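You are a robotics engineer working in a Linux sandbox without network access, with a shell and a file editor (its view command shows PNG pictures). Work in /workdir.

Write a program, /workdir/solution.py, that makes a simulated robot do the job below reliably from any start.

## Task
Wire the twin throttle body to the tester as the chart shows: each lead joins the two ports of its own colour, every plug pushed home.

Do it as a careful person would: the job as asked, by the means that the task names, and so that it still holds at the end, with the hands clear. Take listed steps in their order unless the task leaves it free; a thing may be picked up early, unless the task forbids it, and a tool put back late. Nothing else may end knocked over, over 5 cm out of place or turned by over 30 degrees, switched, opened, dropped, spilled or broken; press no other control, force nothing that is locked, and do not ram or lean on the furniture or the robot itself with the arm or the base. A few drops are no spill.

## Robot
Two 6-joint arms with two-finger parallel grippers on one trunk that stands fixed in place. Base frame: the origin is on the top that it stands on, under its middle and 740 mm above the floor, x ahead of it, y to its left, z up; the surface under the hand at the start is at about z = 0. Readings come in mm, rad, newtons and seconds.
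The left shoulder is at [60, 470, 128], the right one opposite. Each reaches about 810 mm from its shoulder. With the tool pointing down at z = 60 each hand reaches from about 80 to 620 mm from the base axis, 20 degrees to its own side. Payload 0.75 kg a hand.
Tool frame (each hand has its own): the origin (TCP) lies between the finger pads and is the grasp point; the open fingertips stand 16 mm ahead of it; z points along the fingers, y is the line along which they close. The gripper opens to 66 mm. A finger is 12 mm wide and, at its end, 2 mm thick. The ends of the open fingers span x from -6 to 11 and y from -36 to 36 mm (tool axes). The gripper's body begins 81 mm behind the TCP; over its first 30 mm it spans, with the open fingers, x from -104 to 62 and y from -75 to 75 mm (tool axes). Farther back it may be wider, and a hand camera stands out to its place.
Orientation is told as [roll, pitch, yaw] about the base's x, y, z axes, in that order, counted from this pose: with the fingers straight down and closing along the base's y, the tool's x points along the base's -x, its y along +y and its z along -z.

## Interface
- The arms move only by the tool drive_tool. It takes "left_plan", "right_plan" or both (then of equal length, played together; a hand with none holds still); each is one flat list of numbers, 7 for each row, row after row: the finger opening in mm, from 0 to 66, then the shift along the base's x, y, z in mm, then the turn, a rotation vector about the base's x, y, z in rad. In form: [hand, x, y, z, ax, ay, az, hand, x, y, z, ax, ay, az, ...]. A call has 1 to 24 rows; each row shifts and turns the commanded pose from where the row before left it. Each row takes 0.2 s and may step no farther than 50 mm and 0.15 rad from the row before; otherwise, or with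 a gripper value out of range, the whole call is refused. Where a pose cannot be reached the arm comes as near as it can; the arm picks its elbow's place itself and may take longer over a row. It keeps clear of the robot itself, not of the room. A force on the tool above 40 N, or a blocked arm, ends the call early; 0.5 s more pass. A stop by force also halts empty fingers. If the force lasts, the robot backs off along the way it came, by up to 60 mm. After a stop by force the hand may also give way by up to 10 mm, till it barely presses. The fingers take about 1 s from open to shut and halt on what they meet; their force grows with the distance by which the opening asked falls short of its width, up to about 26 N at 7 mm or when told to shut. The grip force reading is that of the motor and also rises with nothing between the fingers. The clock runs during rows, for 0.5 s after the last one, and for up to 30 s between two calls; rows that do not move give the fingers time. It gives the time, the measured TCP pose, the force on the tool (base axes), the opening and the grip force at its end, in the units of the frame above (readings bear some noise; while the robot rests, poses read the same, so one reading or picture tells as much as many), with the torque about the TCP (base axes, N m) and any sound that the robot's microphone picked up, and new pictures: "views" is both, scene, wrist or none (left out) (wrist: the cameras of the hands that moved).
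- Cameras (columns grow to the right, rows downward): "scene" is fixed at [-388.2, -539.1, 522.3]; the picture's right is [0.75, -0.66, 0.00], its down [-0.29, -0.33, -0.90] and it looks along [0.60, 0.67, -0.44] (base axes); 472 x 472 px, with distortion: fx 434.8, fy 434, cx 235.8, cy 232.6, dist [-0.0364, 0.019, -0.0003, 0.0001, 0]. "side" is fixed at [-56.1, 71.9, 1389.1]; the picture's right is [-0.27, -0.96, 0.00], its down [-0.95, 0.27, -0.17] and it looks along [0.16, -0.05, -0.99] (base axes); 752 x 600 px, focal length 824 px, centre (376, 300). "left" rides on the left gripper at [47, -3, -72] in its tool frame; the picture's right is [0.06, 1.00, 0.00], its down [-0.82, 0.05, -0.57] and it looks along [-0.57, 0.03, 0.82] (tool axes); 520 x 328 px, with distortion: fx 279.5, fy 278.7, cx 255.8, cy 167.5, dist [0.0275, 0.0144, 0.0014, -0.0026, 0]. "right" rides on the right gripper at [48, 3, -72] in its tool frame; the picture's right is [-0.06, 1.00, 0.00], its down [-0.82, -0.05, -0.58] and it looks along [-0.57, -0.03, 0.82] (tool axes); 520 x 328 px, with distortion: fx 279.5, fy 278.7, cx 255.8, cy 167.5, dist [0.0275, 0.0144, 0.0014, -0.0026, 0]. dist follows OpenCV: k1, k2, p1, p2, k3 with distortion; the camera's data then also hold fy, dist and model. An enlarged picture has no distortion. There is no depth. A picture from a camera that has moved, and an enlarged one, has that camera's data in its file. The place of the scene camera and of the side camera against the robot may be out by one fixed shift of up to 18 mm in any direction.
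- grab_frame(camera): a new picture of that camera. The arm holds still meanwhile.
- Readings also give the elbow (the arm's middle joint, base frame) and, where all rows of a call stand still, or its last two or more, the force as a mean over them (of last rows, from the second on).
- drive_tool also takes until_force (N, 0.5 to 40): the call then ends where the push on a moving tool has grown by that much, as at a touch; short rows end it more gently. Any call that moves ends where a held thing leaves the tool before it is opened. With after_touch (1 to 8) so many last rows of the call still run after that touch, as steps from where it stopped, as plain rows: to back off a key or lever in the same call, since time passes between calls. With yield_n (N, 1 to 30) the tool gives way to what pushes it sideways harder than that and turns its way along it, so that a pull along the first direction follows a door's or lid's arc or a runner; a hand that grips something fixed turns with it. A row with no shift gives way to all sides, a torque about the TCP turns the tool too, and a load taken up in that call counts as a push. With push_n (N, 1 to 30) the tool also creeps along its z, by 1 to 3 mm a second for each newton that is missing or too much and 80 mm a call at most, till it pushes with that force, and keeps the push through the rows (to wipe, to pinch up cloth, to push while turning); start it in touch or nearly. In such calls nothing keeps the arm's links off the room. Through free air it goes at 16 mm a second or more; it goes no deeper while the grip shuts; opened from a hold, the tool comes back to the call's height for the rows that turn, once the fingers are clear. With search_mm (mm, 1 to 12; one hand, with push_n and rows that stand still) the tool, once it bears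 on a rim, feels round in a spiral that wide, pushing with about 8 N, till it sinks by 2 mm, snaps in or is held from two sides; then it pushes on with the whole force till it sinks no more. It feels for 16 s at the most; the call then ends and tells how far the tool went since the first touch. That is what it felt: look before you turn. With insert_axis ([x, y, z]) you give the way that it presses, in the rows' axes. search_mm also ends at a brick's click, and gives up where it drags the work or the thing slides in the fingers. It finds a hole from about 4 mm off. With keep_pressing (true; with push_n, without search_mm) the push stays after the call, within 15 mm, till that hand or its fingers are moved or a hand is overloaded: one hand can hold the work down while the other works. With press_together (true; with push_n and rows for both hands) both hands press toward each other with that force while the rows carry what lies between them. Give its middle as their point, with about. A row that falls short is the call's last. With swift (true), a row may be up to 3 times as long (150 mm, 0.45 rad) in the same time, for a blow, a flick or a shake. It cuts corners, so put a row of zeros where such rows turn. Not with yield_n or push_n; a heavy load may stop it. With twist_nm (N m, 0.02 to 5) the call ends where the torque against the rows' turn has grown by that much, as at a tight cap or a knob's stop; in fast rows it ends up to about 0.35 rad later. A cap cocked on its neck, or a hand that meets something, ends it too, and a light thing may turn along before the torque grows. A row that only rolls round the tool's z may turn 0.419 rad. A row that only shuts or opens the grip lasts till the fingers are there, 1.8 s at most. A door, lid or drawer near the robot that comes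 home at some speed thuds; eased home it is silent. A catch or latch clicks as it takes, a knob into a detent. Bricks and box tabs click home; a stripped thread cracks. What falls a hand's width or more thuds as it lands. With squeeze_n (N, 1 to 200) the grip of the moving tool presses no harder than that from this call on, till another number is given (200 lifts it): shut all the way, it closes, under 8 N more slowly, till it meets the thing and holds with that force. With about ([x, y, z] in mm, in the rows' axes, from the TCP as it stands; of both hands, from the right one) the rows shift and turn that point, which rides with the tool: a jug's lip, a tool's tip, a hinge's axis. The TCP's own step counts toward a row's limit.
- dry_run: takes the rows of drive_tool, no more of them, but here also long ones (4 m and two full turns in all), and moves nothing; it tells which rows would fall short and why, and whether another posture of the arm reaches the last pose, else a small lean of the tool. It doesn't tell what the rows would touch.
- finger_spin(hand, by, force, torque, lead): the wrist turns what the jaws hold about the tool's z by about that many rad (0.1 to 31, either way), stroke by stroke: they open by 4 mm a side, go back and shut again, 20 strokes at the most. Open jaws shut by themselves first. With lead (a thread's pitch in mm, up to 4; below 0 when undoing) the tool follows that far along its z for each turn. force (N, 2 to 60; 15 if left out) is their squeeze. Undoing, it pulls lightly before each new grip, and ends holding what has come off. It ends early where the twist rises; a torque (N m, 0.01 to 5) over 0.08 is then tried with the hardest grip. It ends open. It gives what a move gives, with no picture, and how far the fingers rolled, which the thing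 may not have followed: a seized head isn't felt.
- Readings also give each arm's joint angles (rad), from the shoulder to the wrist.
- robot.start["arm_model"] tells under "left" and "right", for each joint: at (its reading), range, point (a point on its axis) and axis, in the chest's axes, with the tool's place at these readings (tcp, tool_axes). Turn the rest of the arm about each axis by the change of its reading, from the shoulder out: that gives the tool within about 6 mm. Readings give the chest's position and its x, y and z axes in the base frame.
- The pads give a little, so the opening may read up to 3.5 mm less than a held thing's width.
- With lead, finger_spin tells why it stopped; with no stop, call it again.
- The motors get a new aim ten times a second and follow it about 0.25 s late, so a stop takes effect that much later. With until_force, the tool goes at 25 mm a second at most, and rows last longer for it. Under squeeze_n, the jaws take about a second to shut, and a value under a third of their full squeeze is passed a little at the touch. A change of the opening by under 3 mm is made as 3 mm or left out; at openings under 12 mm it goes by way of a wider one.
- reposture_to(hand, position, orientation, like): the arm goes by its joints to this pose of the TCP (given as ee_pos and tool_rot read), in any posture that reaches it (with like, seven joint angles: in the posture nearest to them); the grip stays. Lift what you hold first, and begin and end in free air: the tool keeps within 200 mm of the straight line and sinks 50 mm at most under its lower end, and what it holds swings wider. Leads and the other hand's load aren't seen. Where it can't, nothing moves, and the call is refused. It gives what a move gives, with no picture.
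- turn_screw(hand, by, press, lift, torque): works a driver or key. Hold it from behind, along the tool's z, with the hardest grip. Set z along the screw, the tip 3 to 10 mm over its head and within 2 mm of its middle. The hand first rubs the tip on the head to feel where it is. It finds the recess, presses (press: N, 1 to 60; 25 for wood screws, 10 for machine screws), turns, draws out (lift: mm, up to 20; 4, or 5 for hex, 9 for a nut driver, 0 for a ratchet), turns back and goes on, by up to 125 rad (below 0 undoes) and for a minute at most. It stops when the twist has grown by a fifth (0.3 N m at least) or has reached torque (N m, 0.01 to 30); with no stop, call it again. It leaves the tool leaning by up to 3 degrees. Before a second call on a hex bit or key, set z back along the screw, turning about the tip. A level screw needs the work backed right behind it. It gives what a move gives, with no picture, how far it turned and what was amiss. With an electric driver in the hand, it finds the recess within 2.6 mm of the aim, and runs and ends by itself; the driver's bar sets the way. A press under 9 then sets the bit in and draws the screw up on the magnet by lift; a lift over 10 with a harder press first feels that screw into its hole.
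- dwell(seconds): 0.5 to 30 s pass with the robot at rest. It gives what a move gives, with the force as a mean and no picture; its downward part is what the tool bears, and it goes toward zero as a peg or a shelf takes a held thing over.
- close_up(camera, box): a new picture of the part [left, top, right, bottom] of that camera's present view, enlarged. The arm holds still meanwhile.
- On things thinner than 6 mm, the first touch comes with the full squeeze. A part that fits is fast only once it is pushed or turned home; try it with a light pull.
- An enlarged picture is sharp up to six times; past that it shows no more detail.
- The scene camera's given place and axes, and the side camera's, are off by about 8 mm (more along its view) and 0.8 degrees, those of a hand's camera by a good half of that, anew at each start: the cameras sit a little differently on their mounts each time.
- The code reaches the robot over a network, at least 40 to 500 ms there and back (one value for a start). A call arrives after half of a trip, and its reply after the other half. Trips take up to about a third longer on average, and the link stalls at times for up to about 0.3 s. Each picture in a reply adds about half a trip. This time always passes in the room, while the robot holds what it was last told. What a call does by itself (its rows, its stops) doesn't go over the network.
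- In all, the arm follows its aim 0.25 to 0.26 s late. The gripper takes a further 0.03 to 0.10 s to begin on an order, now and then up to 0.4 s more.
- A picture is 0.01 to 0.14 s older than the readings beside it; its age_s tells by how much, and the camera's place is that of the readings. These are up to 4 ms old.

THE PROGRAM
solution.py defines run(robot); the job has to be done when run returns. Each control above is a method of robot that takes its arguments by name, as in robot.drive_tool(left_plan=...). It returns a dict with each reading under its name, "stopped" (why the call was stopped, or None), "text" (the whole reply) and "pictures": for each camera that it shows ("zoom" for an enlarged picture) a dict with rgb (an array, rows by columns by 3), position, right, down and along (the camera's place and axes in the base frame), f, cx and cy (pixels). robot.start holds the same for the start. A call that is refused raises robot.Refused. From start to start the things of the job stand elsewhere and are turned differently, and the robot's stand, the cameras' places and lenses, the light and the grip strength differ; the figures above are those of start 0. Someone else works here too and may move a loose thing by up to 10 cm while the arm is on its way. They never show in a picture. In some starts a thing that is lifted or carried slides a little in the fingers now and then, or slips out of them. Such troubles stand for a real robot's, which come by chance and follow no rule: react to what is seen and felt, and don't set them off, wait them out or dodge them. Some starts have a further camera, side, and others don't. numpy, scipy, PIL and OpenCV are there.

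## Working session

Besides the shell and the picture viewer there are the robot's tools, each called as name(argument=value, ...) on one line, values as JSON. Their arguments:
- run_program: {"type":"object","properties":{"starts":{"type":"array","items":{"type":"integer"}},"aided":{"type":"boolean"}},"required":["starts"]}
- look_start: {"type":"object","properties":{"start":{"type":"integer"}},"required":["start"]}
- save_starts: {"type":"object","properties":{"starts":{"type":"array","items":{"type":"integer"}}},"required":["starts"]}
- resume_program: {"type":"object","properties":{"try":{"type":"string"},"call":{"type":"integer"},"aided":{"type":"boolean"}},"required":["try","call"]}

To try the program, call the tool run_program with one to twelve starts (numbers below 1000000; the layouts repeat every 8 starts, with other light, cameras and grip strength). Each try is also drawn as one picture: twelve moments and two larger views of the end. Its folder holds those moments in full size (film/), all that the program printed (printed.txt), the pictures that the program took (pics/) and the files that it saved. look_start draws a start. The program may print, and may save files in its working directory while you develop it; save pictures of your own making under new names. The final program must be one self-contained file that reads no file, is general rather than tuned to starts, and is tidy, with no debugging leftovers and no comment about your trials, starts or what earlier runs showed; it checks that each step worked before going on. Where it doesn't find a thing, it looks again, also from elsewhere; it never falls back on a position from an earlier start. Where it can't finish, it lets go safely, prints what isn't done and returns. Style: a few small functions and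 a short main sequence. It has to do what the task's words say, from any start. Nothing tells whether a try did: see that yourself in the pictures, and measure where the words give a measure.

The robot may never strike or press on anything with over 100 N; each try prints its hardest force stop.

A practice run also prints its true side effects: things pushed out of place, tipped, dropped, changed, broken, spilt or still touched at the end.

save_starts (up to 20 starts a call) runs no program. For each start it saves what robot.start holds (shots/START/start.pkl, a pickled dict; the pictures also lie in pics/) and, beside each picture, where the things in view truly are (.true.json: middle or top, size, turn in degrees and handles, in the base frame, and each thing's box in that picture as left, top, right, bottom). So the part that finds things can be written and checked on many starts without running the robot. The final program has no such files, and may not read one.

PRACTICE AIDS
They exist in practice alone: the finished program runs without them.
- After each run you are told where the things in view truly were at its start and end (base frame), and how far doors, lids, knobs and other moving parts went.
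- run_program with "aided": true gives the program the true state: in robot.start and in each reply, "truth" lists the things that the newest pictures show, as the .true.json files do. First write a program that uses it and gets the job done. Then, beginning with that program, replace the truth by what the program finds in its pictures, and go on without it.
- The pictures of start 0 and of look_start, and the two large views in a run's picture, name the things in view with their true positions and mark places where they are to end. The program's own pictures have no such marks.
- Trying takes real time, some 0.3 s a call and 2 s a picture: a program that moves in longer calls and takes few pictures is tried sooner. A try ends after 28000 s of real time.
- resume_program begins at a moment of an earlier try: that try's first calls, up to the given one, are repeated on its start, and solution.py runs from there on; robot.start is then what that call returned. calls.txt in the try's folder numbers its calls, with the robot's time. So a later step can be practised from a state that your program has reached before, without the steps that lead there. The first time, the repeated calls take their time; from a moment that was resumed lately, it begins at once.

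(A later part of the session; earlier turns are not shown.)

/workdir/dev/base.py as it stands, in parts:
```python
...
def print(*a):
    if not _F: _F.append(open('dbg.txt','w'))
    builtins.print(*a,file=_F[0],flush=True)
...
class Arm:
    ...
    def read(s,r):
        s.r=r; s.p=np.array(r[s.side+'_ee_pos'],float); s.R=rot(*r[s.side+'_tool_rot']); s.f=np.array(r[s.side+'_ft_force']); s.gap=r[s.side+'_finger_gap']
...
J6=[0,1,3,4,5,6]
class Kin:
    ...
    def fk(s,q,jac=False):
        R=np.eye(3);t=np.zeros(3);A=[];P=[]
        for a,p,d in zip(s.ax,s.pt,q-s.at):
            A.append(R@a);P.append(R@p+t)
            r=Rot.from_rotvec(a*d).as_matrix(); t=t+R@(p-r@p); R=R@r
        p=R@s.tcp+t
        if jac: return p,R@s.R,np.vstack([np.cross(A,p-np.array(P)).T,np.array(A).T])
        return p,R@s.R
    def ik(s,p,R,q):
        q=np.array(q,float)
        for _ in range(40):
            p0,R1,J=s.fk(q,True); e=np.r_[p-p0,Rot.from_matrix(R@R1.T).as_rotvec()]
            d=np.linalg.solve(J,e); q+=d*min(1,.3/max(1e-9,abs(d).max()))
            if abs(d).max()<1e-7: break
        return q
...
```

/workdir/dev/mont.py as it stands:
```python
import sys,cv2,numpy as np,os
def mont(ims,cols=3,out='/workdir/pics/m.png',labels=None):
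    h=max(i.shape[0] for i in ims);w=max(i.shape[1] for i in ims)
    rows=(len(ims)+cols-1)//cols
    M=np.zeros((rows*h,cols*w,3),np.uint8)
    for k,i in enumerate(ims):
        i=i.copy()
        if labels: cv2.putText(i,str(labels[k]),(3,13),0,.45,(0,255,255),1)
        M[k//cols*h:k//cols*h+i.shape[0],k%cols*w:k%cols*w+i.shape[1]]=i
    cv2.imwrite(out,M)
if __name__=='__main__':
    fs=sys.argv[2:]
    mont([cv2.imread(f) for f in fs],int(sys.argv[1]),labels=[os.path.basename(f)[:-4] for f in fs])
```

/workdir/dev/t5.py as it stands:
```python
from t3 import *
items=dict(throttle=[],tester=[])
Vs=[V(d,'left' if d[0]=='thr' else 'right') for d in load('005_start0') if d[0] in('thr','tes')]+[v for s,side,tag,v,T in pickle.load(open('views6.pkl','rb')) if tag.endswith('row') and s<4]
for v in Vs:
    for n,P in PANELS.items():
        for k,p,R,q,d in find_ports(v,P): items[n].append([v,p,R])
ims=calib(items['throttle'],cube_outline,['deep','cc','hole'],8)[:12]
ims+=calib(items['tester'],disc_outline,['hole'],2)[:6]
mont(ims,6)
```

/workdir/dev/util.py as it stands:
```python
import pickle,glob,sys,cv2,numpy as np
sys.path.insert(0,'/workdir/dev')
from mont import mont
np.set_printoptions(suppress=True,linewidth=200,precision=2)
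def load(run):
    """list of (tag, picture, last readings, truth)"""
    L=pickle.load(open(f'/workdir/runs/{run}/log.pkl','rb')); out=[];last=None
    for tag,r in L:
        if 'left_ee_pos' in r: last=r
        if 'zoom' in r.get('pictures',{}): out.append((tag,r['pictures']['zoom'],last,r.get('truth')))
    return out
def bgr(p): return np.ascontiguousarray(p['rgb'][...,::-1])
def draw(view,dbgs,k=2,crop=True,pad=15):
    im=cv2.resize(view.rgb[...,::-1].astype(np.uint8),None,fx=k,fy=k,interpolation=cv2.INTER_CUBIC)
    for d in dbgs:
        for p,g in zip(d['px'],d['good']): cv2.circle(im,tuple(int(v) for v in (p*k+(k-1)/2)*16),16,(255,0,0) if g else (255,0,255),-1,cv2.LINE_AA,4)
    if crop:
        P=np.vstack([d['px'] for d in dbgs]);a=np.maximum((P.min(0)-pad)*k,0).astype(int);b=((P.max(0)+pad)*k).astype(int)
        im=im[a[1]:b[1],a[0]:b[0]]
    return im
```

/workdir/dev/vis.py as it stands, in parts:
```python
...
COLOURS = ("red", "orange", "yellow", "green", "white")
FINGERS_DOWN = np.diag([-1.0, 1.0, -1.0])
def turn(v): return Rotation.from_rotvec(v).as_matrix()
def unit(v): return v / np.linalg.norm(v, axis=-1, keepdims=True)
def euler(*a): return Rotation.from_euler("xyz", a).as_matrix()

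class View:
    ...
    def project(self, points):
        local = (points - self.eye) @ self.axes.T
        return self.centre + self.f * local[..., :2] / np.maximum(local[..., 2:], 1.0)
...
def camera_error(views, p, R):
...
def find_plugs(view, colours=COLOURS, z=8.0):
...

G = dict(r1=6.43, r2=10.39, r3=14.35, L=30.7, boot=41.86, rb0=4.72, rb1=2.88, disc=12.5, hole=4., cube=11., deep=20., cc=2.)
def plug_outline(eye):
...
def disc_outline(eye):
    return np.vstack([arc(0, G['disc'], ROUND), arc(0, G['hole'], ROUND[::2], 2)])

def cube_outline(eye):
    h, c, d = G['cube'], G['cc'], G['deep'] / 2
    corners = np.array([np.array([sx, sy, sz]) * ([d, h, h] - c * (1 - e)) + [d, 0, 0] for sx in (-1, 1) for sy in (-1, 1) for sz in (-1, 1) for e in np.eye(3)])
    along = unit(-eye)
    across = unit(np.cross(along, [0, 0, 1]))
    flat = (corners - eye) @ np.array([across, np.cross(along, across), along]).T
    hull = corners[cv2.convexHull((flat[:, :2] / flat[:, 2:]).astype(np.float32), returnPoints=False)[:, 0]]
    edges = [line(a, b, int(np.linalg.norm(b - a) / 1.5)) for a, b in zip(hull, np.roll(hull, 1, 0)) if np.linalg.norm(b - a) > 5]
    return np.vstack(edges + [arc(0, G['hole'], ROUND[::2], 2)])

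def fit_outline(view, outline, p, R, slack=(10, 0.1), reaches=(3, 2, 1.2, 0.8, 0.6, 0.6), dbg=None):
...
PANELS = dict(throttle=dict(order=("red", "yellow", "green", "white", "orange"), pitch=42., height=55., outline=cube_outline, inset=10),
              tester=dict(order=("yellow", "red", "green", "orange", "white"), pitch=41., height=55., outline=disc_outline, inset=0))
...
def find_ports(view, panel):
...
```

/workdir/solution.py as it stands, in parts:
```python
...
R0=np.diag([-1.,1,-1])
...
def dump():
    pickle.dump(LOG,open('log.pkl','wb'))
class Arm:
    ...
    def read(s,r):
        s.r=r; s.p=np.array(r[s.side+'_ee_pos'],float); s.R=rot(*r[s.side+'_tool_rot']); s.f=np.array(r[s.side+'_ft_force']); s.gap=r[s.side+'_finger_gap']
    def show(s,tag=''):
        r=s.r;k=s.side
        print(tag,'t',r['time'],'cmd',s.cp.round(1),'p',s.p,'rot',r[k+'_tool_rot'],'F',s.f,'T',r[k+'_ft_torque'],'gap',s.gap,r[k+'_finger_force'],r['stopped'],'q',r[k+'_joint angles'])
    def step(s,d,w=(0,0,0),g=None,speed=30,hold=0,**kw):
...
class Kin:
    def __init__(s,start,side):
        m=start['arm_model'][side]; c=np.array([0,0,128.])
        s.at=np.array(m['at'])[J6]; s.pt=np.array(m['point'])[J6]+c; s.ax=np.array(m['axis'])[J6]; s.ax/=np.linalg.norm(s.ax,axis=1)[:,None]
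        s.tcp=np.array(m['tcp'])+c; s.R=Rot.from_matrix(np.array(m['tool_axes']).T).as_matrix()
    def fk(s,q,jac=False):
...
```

View /workdir/pics/m.png

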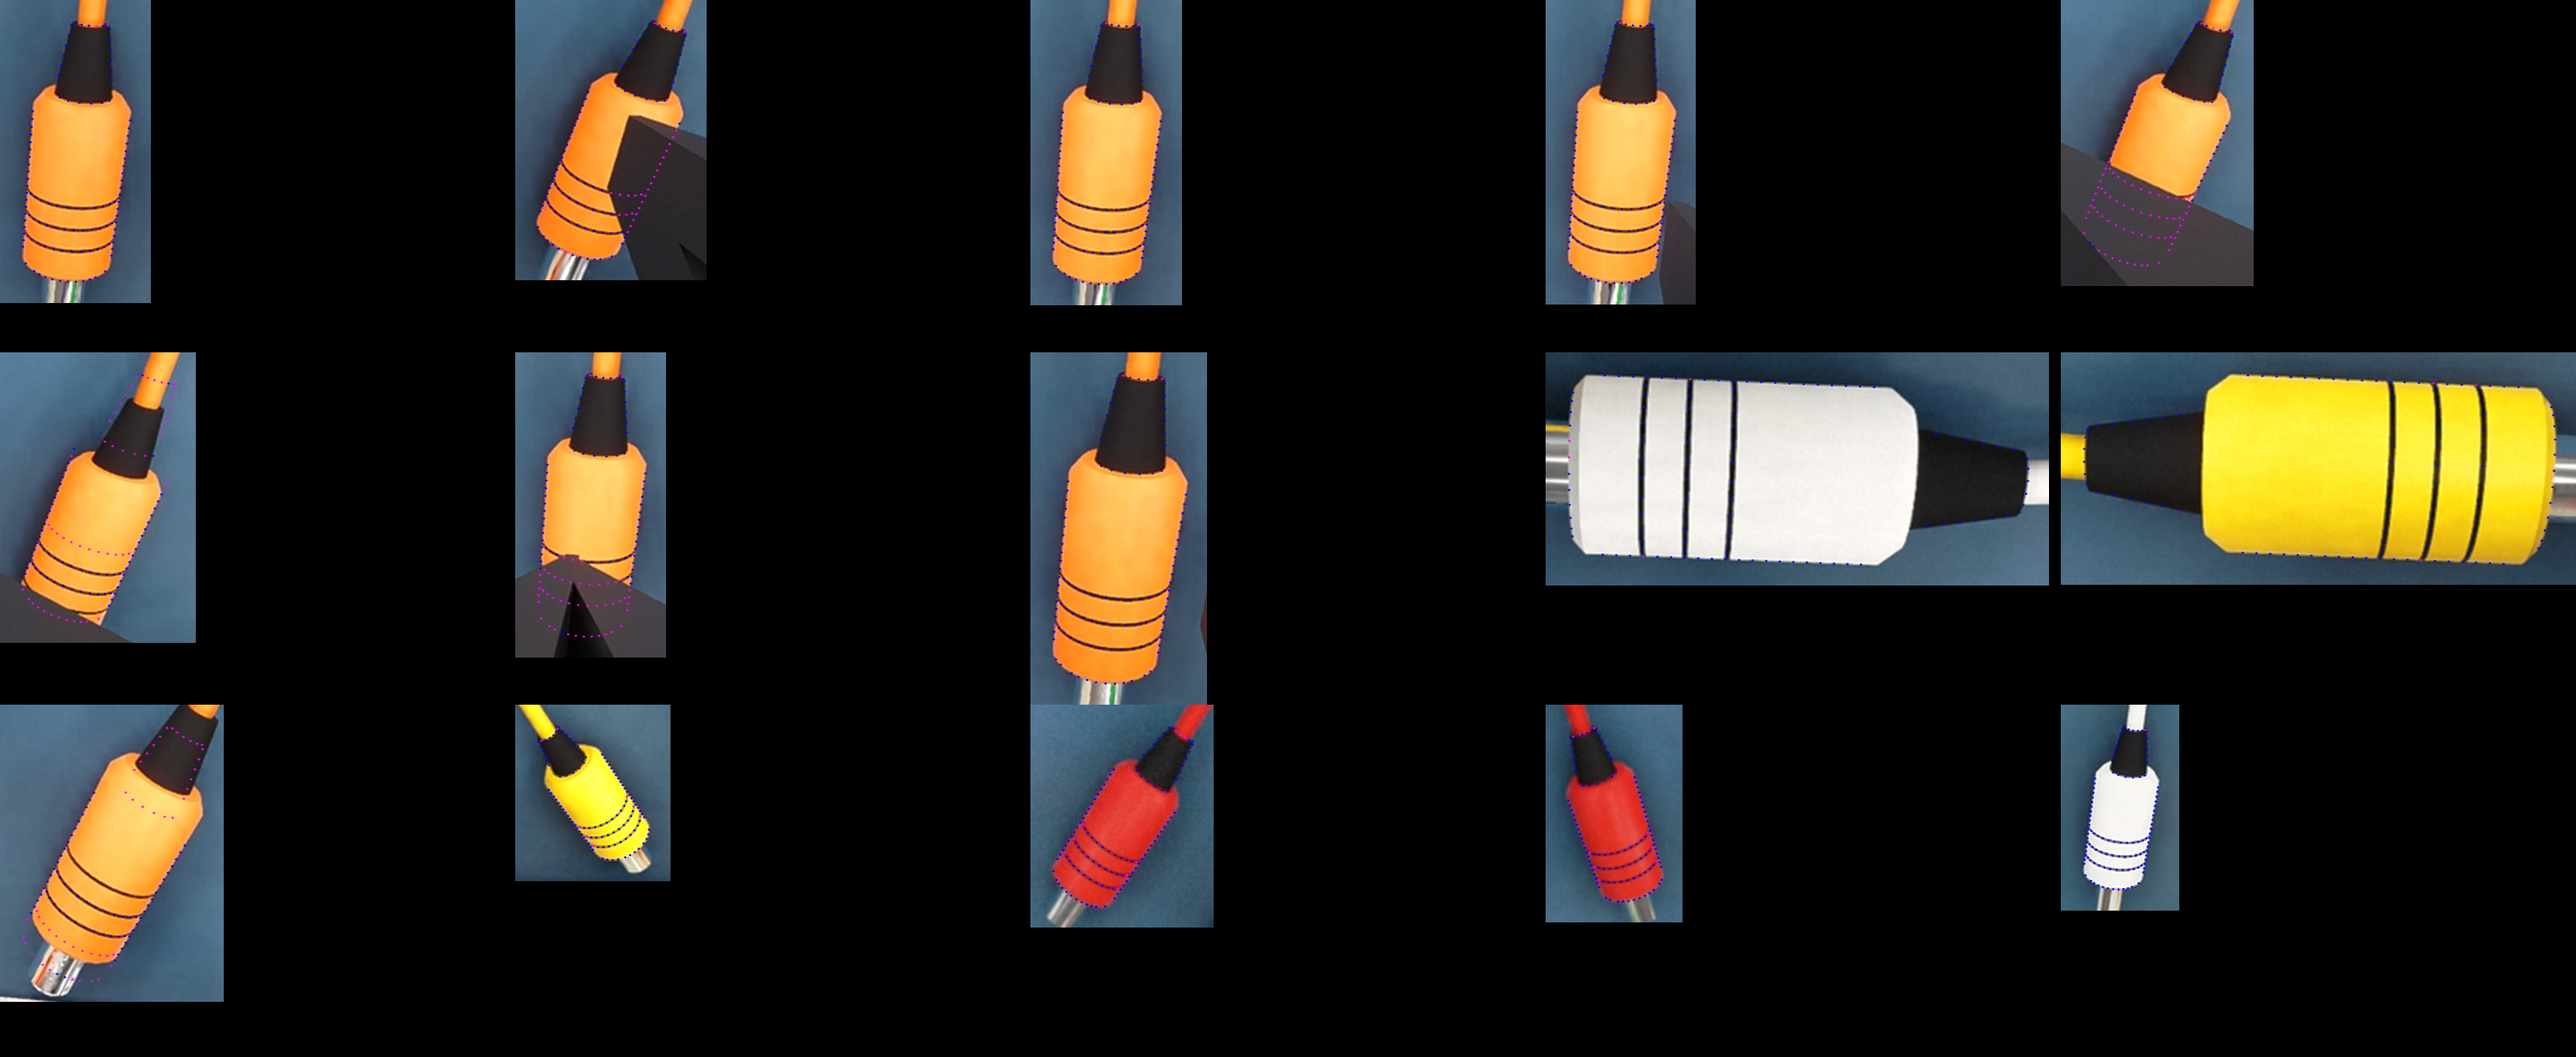

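```bash
cd /workdir/dev; sed -i "s|int(np.linalg.norm(b - a) / 1.5))|11)|" vis.py
sed -i "s|    cv2.imwrite(out,M)|    k=min(1,1500/M.shape[1],1300/M.shape[0]); cv2.imwrite(out,cv2.resize(M,None,fx=k,fy=k,interpolation=cv2.INTER_AREA))|" mont.py
sed -i "s|(\[d, h, h\] - c|([d, h, G['tall']] - c|; s|cc=2.)|cc=2., tall=11.)|" vis.py; sed -i "s/'deep','cc'/'deep','tall','cc'/" t5.py; python3 t5.py
```

```text
{'deep': 19.99, 'tall': 11.06, 'cc': 1.86, 'hole': 4.0} 0.078
{'deep': 19.99, 'tall': 11.05, 'cc': 1.81, 'hole': 3.97} 0.079
{'deep': 19.97, 'tall': 11.04, 'cc': 1.77, 'hole': 3.94} 0.078
{'deep': 19.97, 'tall': 11.04, 'cc': 1.78, 'hole': 3.91} 0.076
{'deep': 19.96, 'tall': 11.05, 'cc': 1.78, 'hole': 3.89} 0.075
{'deep': 19.95, 'tall': 11.06, 'cc': 1.79, 'hole': 3.88} 0.075
{'deep': 19.95, 'tall': 11.06, 'cc': 1.78, 'hole': 3.87} 0.075
{'deep': 19.9, 'tall': 11.07, 'cc': 1.77, 'hole': 3.86} 0.074
[1.   0.91 0.99 0.3  0.98 0.92 1.   0.36 0.91 1.   0.76 1.   0.91 1.   0.14 0.88 1.  ]
{'hole': 3.83} 0.102
{'hole': 3.8} 0.102
[1.   1.   1.   1.   0.89 0.86 0.5  0.99 0.99 0.96 1.   0.97 1.   1.   1.   1.   1.  ]
```

View /workdir/pics/m.png

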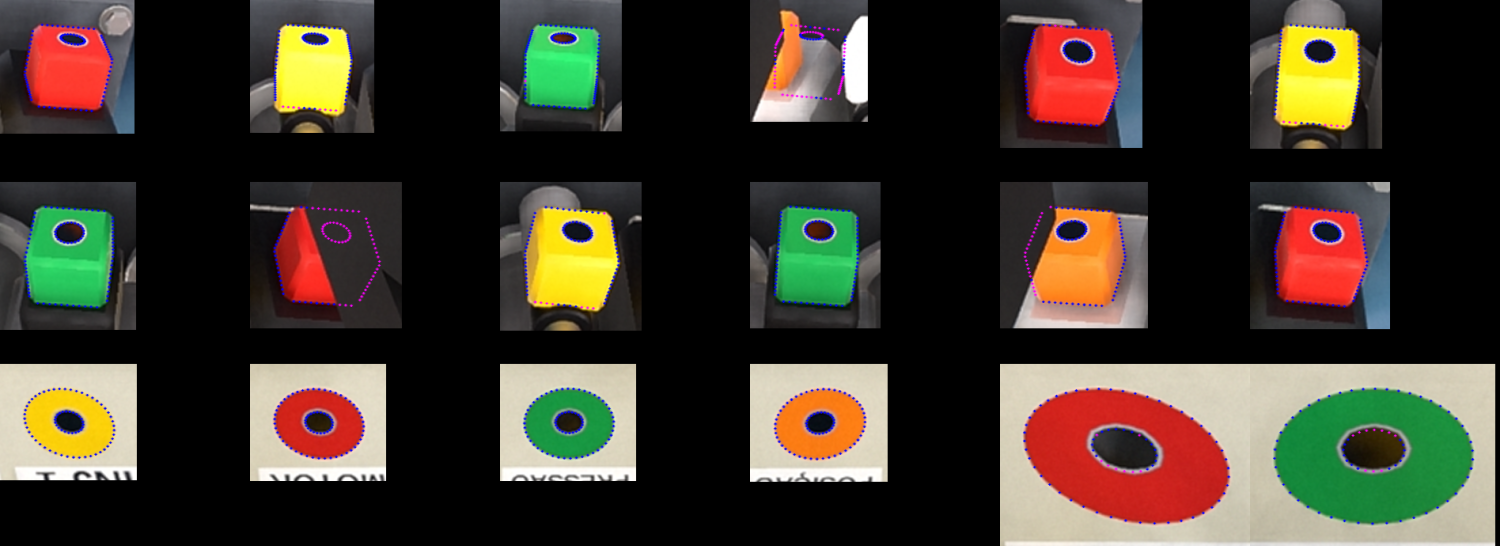

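```bash
cd /workdir/dev; sed -i "s/hole=4., cube=11., deep=20., cc=2./hole=3.8, cube=11., deep=20., cc=1.8/" vis.py; python3 - <<'EOF'
s=open('t4.py').read()
s=s[:s.index("        sg=1 if")]+'''
        if len(O)<12: continue
        for n,P in PANELS.items():
            obs=[];sp=[]
            for d in [d for d in D if d[0].startswith(side)]:
                p,R=pose(d[2]);v=View(d[1],R@e);q=K.ik(p,R,np.array(d[2][side+'_joint angles'])[J6]); p1,R1=K.fk(q+x[:6])
                v.eye=p1+R1@R.T@(v.eye-p); v.axes=v.axes@(R1@turn(x[6:9])@R.T).T
                f=[a for a in find_ports(v,P) if a[3]>.85]
                obs+=[(k,v.eye,unit(pp-v.eye)) for k,pp,_,_,_ in f]
                if len(f)>1 and v.f>400: sp.append((np.linalg.norm(f[-1][1]-f[0][1])/(f[-1][0]-f[0][0]),np.mean([a[1][2] for a in f])))
            if len(obs)<8: continue
            rr=lambda y:np.ravel([np.cross(y[:3]-euler(0,0,y[3])[:,1]*y[4]*(k-2)-E,r) for k,E,r in obs])
            o=least_squares(rr,[300,0,55,0,41],loss='soft_l1'); print(s,side,n,len(obs),o.x,o.fun.std().round(2),'size-based',np.round(sp,1).tolist())
'''
open('t6.py','w').write(s)
EOF
python3 t6.py
```

```text
0 left throttle 11 [284.2  125.66  55.13  -0.    45.12] 0.49 size-based [[40.8, 72.7]]
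1 right tester 20 [ 286.07 -275.89   54.68    3.14  -44.64] 0.61 size-based [[41.0, 82.4], [40.7, 72.9]]
2 left throttle 15 [284.49 224.9   54.96 -31.42  44.77] 0.29 size-based [[41.3, 81.8], [40.8, 71.5]]
3 left throttle 10 [284.75 126.29  54.87  25.14  45.16] 0.35 size-based []
3 right tester 12 [ 283.62 -174.88   56.68   75.39   44.95] 0.13 size-based [[40.8, 74.1]]
4 left throttle 14 [285.   224.67  54.57  18.85  45.59] 0.26 size-based [[41.1, 85.3], [40.7, 75.1]]
5 left throttle 9 [282.71 125.25  58.15  31.41  44.71] 0.22 size-based [[41.0, 74.7]]
5 right tester 14 [ 285.69 -175.33   54.49  -91.11  -45.24] 0.28 size-based [[41.1, 72.2]]
7 right tester 19 [ 285.53 -274.86   54.29   21.99  -45.3 ] 0.21 size-based [[40.9, 84.6], [40.6, 75.0]]
```

```bash
cd /workdir/dev; sed -i "s/disc=12.5, hole=3.8, cube=11., deep=20., cc=1.8, tall=11./disc=13.75, hole=4.2, cube=12., deep=22., cc=2., tall=12., hx=0./; s/pitch=4[12]\./pitch=45./; s/arc(0, G\['hole'\]/arc(G['hx'], G['hole']/" vis.py; grep -n "^G" vis.py; sed -i "s/\['deep','tall','cc','hole'\]/['deep','tall','cc','hx']/; s/\['hole'\],2/['hx'],4/" t5.py; python3 t5.py | grep -v '^\[' | sed -n '8p;12p'
cat > arm.py <<'EOF'

from scipy.optimize import least_squares
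JOINTS = [0, 1, 3, 4, 5, 6]
PLAY = np.array([3.0, 8.0, 5.0, 3.0, 2.0, 4.0]) / 1000
STIFFNESS = np.array([43.0, 265.0, 227.0, 78.0, 37.0, 10.4])

def rotvec(R): return Rotation.from_matrix(R).as_rotvec()
def hand(pitch=0.0, yaw=0.0): return euler(0, -pitch, yaw) @ FINGERS_DOWN

class Arm:
    def __init__(self, robot, side):
        self.robot, self.side, self.sign = robot, side, 1 if side == "left" else -1
        model, chest = robot.start["arm_model"][side], np.array(robot.start["chest position"])
        self.zero = np.array(model["at"])[JOINTS]
        self.pivots, self.axes = np.array(model["point"])[JOINTS] + chest, unit(np.array(model["axis"])[JOINTS])
        self.tool = np.array(model["tcp"]) + chest, turn(rotvec(np.array(model["tool_axes"]).T))
        self.offsets, self.lead, self.camera, self.opening = np.zeros(6), np.zeros(6), np.zeros(3), 66
        self.read(robot.start)
        self.lens = View(robot.start["pictures"][side])
        self.lens.eye, self.lens.axes = (self.lens.eye - self.p) @ self.R, self.lens.axes @ self.R

    def forward(self, q):
        R, t, axes, pivots = np.eye(3), np.zeros(3), [], []
        for axis, pivot, r in zip(self.axes, self.pivots, turn(self.axes * (q - self.zero)[:, None])):
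            axes.append(R @ axis)
            pivots.append(R @ pivot + t)
            R, t = R @ r, t + R @ (pivot - r @ pivot)
        p = R @ self.tool[0] + t
        return p, R @ self.tool[1], np.c_[np.cross(axes, p - pivots), axes].T

    def inverse(self, p, R, q):
        for _ in range(40):
            p1, R1, J = self.forward(q)
            step = np.linalg.solve(J, np.r_[p - p1, rotvec(R @ R1.T)])
            q = q + step / max(1, abs(step).max() / 0.3)
            if abs(step).max() < 1e-6:
                return q

    def read(self, reply):
        self.reply, get = reply, lambda name: np.array(reply[f"{self.side}_{name}"])
        self.q = self.inverse(get("ee_pos"), euler(*get("tool_rot")) @ FINGERS_DOWN, get("joint angles")[JOINTS])
        self.gap, self.force, self.torque = get("finger_gap"), get("ft_force"), get("ft_torque")
        self.p, self.R, self.J = self.forward(self.q + self.offsets)

    def give(self, force, torque):
        return self.J.T @ np.r_[force / 1000, torque] / STIFFNESS

    def drive(self, aim, pace=30.0, hold=0, **options):
        (p0, R0, _), (p1, R1, _) = self.forward(self.q + self.lead), self.forward(aim)
        way = np.r_[p1 - p0, rotvec(R1 @ R0.T)]
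        n = int(max(np.linalg.norm(way[:3]) / pace, np.linalg.norm(way[3:]) / 0.13)) + 1
        rows = [[self.opening, *(way / n)]] * n + [[self.opening] + [0] * 6] * hold
        for i in range(0, len(rows), 24):
            self.read(self.robot.drive_tool(**{self.side + "_plan": np.ravel(rows[i:i + 24]).tolist()}, **options))
            if self.reply["stopped"]:
                self.lead = -self.give(self.force, self.torque)
                log("STOPPED", self.reply["stopped"])
                return False
        self.lead = aim - self.q
        return True

    def aim_for(self, p, R):
        goal = self.inverse(np.array(p, float), R, self.q) - self.offsets
        return goal + np.where(abs(goal - self.q) > 0.001, PLAY * np.sign(goal - self.q), 0)

    def move(self, p, R, within=None, pace=30.0):
        for _ in range(6 if within else 1):
            if not self.drive(self.aim_for(p, R), pace):
                return False
            self.lead = np.clip(self.lead, -PLAY, PLAY)
            if within: log('   settle', self.p - p)
            if within and np.linalg.norm(self.p - p) < within:
                break
        return True

    def grip(self, opening):
        self.opening = opening
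        self.drive(self.q + self.lead, hold=2)

    def place_view(self, view):
        view.eye, view.axes = self.p + self.R @ self.lens.eye, self.lens.axes @ self.R.T
        return view

    def look(self, points=None):
        size = np.array(self.lens.rgb.shape[1::-1])
        box = [0, 0, *size]
        if points is not None:
            px = self.lens.project((np.array(points) - self.p) @ self.R)
            box = [*np.clip(px.min(0), 0, size - 40), *np.clip(px.max(0), 40, size)]
        picture = self.robot.close_up(camera=self.side, box=[int(v) for v in box])["pictures"]["zoom"]
        return self.place_view(View(picture))

SURVEY = [((170, 270, 300), -0.25, 0), ((210, 70, 300), -0.25, 0), ((200, 160, 280), 0.2, 0), ((240, 40, 200), 0.5, 0),
          ((170, 90, 150), 0.1, 0.3), ((170, 230, 150), 0.1, -0.3), ((240, 250, 200), 0.5, 0)]
def park(arm):
    arm.move([arm.p[0], arm.p[1], max(arm.p[2], 130)], arm.R)
    arm.move([230, 440 * arm.sign, 260], hand(), pace=45)

def survey(arm):
    shots = []
    for (x, y, z), pitch, yaw in SURVEY:
        arm.move([x, y * arm.sign, z], hand(pitch, yaw * arm.sign), pace=45)
        shots.append((arm.q, arm.p, arm.R, arm.look()))
    error = camera_error([s[3] for s in shots], *shots[0][1:3])
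    log('camera', error)
    arm.lens.eye = arm.lens.eye + error
    sights = []
    for q, p, R, view in shots:
        view.eye = view.eye + R @ error
        for name, panel in PANELS.items():
            sights += [(arm, q, unit(at - view.eye) @ R, (name, k), at) for k, at, _, fit, _ in find_ports(view, panel) if fit > 0.8]
        plugs = [f for f in find_plugs(view) if f[3] > 0.85]
        for colour in COLOURS:
            pair = sorted((f for f in plugs if f[0] == colour), key=lambda f: f[1][1])
            for k, (_, at, yaw, _) in enumerate(pair if len(pair) == 2 else []):
                F = euler(0, 0, yaw)
                at, F, fit = fit_outline(view, plug_outline, at + 15 * F[:, 0], F, slack=(4, 0.05))
                sights.append((arm, q, unit(at - 15 * F[:, 0] - view.eye) @ R, (colour, k), at - 15 * F[:, 0]))
    park(arm)
    return sights

def adjust(arms, sights):
    marks = sorted({s[3] for s in sights if s[3][0] in COLOURS})
    def places(x):
        out = {m: np.r_[xy, 8] for m, xy in zip(marks, x[18:].reshape(-1, 2))}
        for name, (px, py, yaw) in zip(PANELS, x[12:18].reshape(2, 3)):
            out.update({(name, k): [px, py, 55] + euler(0, 0, yaw)[:, 1] * 45 * (2 - k) for k in range(5)})
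        return out
    def misses(x):
        at, out, poses = places(x), [], {}
        for arm, q, ray, mark, _ in sights:
            if id(q) not in poses:
                poses[id(q)] = arm.forward(q + x[:12].reshape(2, 6)[arms.index(arm)])
            p, R, _ = poses[id(q)]
            out.append((at[mark] - p - R @ arm.lens.eye, R @ ray))
        out = np.array(out)
        return np.r_[np.cross(out[:, 0], out[:, 1]).ravel(), x[:12] / np.tile([.015, .015, .015, .04, .04, .04], 2)]
    guess = lambda keep: np.median([s[4][:2] + [0, 45 * (s[3][1] - 2) * (s[3][0] in PANELS)] for s in sights if keep(s[3])], 0)
    x = np.concatenate([np.zeros(12)] + [[*guess(lambda m: m[0] == n), 0] for n in PANELS] + [guess(lambda m: m == k) for k in marks])
    for loss in ("soft_l1", "cauchy"):
        o = least_squares(misses, x, loss=loss, f_scale=2.0, x_scale="jac"); x = o.x
    r = np.linalg.norm(o.fun[:-12].reshape(-1, 3), axis=1)
    log('adjust', len(sights), np.percentile(r, [50, 90, 100]), np.degrees(x[:12]), x[12:18] * [1, 1, 57.3, 1, 1, 57.3])
    for arm, offsets in zip(arms, x[:12].reshape(2, 6)):
        arm.offsets = offsets
        arm.read(arm.reply)
    at = places(x)
    log({m: at[m][:2].round().tolist() for m in marks})
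    return {(n, c): (at[n, k], euler(0, 0, yaw)) for n, yaw in zip(PANELS, x[[14, 17]]) for k, c in enumerate(PANELS[n]["order"])}, {m: at[m] for m in marks}
EOF
cat > dbg.py <<'EOF'


import pickle as _pk, time as _time, traceback as _tb
np.set_printoptions(suppress=True, linewidth=220, precision=2)
_LOG, _F, _N = [], [], [0]
def log(*a):
    if not _F: _F.append(open('dbg.txt', 'w'))
    print('#%d' % _N[0], *[round(float(v), 2) if isinstance(v, (float, np.floating)) else v for v in a], file=_F[0], flush=True)
def keep(tag, **k):
    if 'view' in k:
        v = k['view']; k['view'] = dict(v.__dict__, rgb=v.rgb.astype(np.uint8)); k['view'].pop('masks', None)
    _LOG.append((_N[0], tag, k))
class _Proxy:
    def __init__(s, r): s._r = r; s.start = r.start; s.Refused = r.Refused
    def __getattr__(s, n):
        f = getattr(s._r, n)
        def g(**k):
            r = f(**k); _N[0] += 1
            extra = [l for l in r['text'].split('\n') if not l.startswith(('left', 'right', 'chest', 'time')) and 'times; it has' not in l]
            if extra: log('TEXT', extra)
            _LOG.append((_N[0], n, dict(args=k, reply={a: b for a, b in r.items() if a not in ('pictures', 'text')})))
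            s.truth = r.get('truth')
            return r
        return g
_run = run
def run(robot):
    t = _time.time()
    try: _run(_Proxy(robot))
    except Exception: log(_tb.format_exc()); print('CRASH', _tb.format_exc()[-300:])
    finally:
        log('real time', _time.time() - t); _pk.dump(_LOG, open('log.pkl', 'wb'))
EOF
cat > exp1.py <<'EOF'

def around(p, R, xs, r):
    return [p + R @ [x, y, z] for x in xs for y in (-r, r) for z in (0,)]

def fit_plug(view, p, R, slack=(6, 0.08)):
    fits = [fit_outline(view, plug_outline, p + s * R[:, 0], R, slack) for s in (0, -3, 3)]
    return max(fits, key=lambda f: f[2])

def heading(R): return np.arctan2(R[1, 0], R[0, 0])

def pick(arm, colour, at, pitch):
    arm.move([max(at[0], 160), at[1], 130], hand(0))
    view = arm.look()
    _, at, yaw, sc = min(find_plugs(view, [colour]), key=lambda f: np.linalg.norm(f[1] - at))
    F = euler(0, 0, yaw); p = at + 15 * F[:, 0]
    arm.opening = 28
    for height, within in ((35, 4), (14, 1.5), (0, 1.2)):
        R = hand(pitch, heading(F))
        arm.move(p - 19 * F[:, 0] - 10 * R[:, 2] + [0, 0, height], R, within, pace=15)
        view = arm.look(around(p, F, (-55, 20), 22))
        p, F, fit = fit_plug(view, p, F)
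        log('pick', height, p, np.degrees([heading(F), F[2, 0]]), fit, arm.force); keep('pick', view=view, p=p, F=F)
    arm.grip(0); log('gap', arm.gap)
    held = (p - arm.p) @ arm.R * [1, 0, 1], arm.R.T @ F
    arm.move(arm.p + [-10, 0, 70], arm.R, pace=15)
    return held

def see_held(arm, held):
    p, F = arm.p + arm.R @ held[0], arm.R @ held[1]
    view = arm.look(around(p, F, (-50, 20), 14))
    p, F, fit = fit_plug(view, p, F, (4, .15)); keep('held', view=view, p=p, F=F)
    held = (p - arm.p) @ arm.R, arm.R.T @ F
    log('held', held[0], held[1][:, 0] * 57.3, fit, view.rgb.shape)
    return held

def carry_pose(held, p, F):
    axis = held[1][:, 0]
    side = unit(np.array([0, 1, 0]) - axis[1] * axis)
    R = F @ np.array([axis, side, np.cross(axis, side)])
    return p - R @ held[0], R

def insert(arm, held, name, port):
    p, F = port
    arm.move(*carry_pose(held, p + F @ [-50, 0, 30], F))
    held = see_held(arm, held)
    for k, off in enumerate(([-35, 0, -3], [-28, 0, -2], [-22, 0, 0], [-18, 0, 0], [-15, 0, 0], [-13, 0, 0], [-12, 0, 0], [-9, 0, 0])):
        arm.move(*carry_pose(held, p + F @ off, F), within=2 if k == 0 else None)
        view = arm.look([p + F @ [x, y, z] for x, z in ((0, -18), (15, 18)) for y in (-20, 20)])
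        p1, F1, fit = fit_outline(view, PANELS[name]["outline"], p, F, (3 if k < 2 else 1, 0.02), (3, 2, 1.2, .8, .6) if k == 0 else (1.5, 1, .6, .6)); keep('port', view=view, p=p1, F=F1, name=name)
        log('port', p1 - port[0], np.degrees(rotvec(F1 @ F.T)), fit, 'plug at', (arm.p + arm.R @ held[0] - p1) @ F, 'F', arm.force)
        p = p1
    for f in (3, 6, 9, 12, 15, 18, 21, 24, 27, 0):
        tip = arm.R @ held[0]
        goal = arm.inverse(*carry_pose(held, p + F[:, 0] * ((arm.p + tip - p) @ F[:, 0]), F), arm.q) - arm.offsets
        arm.drive(goal + arm.give(f * F[:, 0], np.cross(tip / 1000, f * F[:, 0])), pace=6, hold=3)
        log('push', f, (arm.p + arm.R @ held[0] - p) @ F, np.degrees(F.T @ arm.R @ held[1][:, 0])[1:], 'F', arm.force, arm.torque, 'lead', arm.lead * 1000, 'tau', -arm.give(arm.force, arm.torque) * STIFFNESS)
        if f in (9, 18, 27, 0): held = see_held(arm, held)
    arm.grip(30)
    arm.move(arm.p + [-10, 0, 25], arm.R, pace=10)
    view = arm.look(around(p, F, (-50, 40), 22)); keep('done', view=view, p=p, F=F, name=name)
    log([t for t in arm.robot.truth or [] if t['name'] == 'test plug' and t['centre'][2] > 20])

def run(robot):
    arms = [Arm(robot, "left"), Arm(robot, "right")]
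    for arm in arms: park(arm)
    ports, plugs = adjust(arms, survey(arms[0]) + survey(arms[1]))
    for arm, colour, name, pitch in ((arms[0], "red", "throttle", .2), (arms[1], "white", "tester", .35)):
        held = pick(arm, colour, plugs[colour, 0], pitch)
        insert(arm, held, name, ports[name, colour])
        park(arm)
EOF
cat vis.py arm.py exp1.py dbg.py > ../solution.py
```

```text
99:G = dict(r1=6.43, r2=10.39, r3=14.35, L=30.7, boot=41.86, rb0=4.72, rb1=2.88, disc=13.75, hole=4.2, cube=12., deep=22., cc=2., tall=12., hx=0.)
{'deep': 21.39, 'tall': 11.93, 'cc': 1.47, 'hx': -0.32} 0.084
{'hx': -0.4} 0.044
```

run_program(starts=[3,4], aided=true)

```text
start 3: the program ran to its end; ended at 130 s after 87 calls; force stops 2, the hardest at 40 N; side effects: none; picture: runs/007_start3/film.png
truly, at the start (base frame, mm): test lead middle [90.0, 288.0, 3.0]; test plug middle [218.0, 240.0, 8.0], turned -120.0 degrees; test plug middle [197.0, 202.0, 8.0], turned -120.0 degrees; test lead middle [19.0, -118.0, 3.0]; test plug middle [154.0, -90.0, 8.0], turned -88.0 degrees; test plug middle [155.0, -134.0, 8.0], turned -88.0 degrees; test lead middle [98.0, 124.0, 3.0]; test plug middle [235.0, 129.0, 8.0], turned -97.0 degrees; test plug middle [229.0, 85.0, 8.0], turned -97.0 degrees; test lead middle [-16.0, -229.0, 2.0]; test plug middle [110.0, -175.0, 8.0], turned -77.0 degrees; test plug middle [120.0, -218.0, 8.0], turned -77.0 degrees; test lead middle [121.0, -100.0, 4.0]; test plug middle [257.0, -78.0, 8.0], turned -90.0 degrees; test plug middle [257.0, -122.0, 8.0], turned -90.0 degrees; wiring chart middle [579.0, 27.0, 133.0], turned -104.0 degrees
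truly, at the end (base frame, mm): test lead middle [118.0, 234.0, 15.0]; test plug middle [220.0, 242.0, 8.0], turned -121.0 degrees; test plug middle [269.0, 215.0, 55.0], turned -90.0 degrees; test lead middle [19.0, -118.0, 3.0]; test plug middle [154.0, -90.0, 8.0], turned -88.0 degrees; test plug middle [155.0, -134.0, 8.0], turned -88.0 degrees; test lead middle [98.0, 124.0, 3.0]; test plug middle [235.0, 129.0, 8.0], turned -97.0 degrees; test plug middle [229.0, 85.0, 8.0], turned -97.0 degrees; test lead middle [-16.0, -229.0, 2.0]; test plug middle [110.0, -175.0, 8.0], turned -77.0 degrees; test plug middle [120.0, -218.0, 8.0], turned -77.0 degrees; test lead middle [121.0, -100.0, 4.0]; test plug middle [257.0, -78.0, 8.0], turned -90.0 degrees; test plug middle [257.0, -122.0, 8.0], turned -90.0 degrees
CRASH , plugs[colour, 0], pitch)
  File "solution.py", line 356, in pick
    _, at, yaw, sc = min(find_plugs(view, [colour]), key=lambda f: np.linalg.norm(f[1] - at))
                     ~~~^^^^^^^^^^^^^^^^^^^^^^^^^^^^^^^^^^^^^^^^^^^^^^^^^^^^^^^^^^^^^^^^^^^^^
ValueError: min() iterable argument is empty

start 4: the program ran to its end; ended at 132 s after 141 calls; force stops 2, the hardest at 48 N; side effects: none; picture: runs/007_start4/film.png
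truly, at the start (base frame, mm): test lead middle [75.0, 213.0, 5.0]; test plug middle [195.0, 292.0, 8.0], turned -64.0 degrees; test plug middle [200.0, 248.0, 8.0], turned -65.0 degrees; test lead middle [-3.0, 111.0, 3.0]; test plug middle [139.0, 105.0, 8.0], turned -98.0 degrees; test plug middle [119.0, 75.0, 8.0], turned -91.0 degrees; test lead middle [119.0, 162.0, 7.0]; test plug middle [253.0, 201.0, 8.0], turned -82.0 degrees; test plug middle [253.0, 160.0, 8.0], turned -86.0 degrees; test lead middle [81.0, -156.0, 3.0]; test plug middle [218.0, -151.0, 8.0], turned -97.0 degrees; test plug middle [213.0, -195.0, 8.0], turned -97.0 degrees; test lead middle [112.0, 123.0, 4.0]; test plug middle [241.0, 71.0, 8.0], turned -121.0 degrees; test plug middle [215.0, 36.0, 8.0], turned -120.0 degrees; wiring chart middle [538.0, 141.0, 133.0], turned -78.0 degrees
truly, at the end (base frame, mm): test lead middle [124.0, 269.0, 18.0]; test plug middle [212.0, 308.0, 8.0], turned -95.0 degrees; test plug middle [269.0, 316.0, 56.0], turned -91.0 degrees; test lead middle [-4.0, 114.0, 3.0]; test plug middle [139.0, 108.0, 8.0], turned -105.0 degrees; test plug middle [119.0, 75.0, 8.0], turned -91.0 degrees; test lead middle [124.0, 173.0, 6.0]; test plug middle [260.0, 199.0, 8.0], turned -80.0 degrees; test plug middle [255.0, 157.0, 8.0], turned -85.0 degrees; test lead middle [125.0, -163.0, 17.0]; test plug middle [241.0, -144.0, 8.0], turned -106.0 degrees; test plug middle [269.0, -165.0, 56.0], turned -90.0 degrees; test lead middle [117.0, 134.0, 4.0]; test plug middle [240.0, 71.0, 8.0], turned -121.0 degrees; test plug middle [211.0, 38.0, 8.0], turned -119.0 degrees
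```

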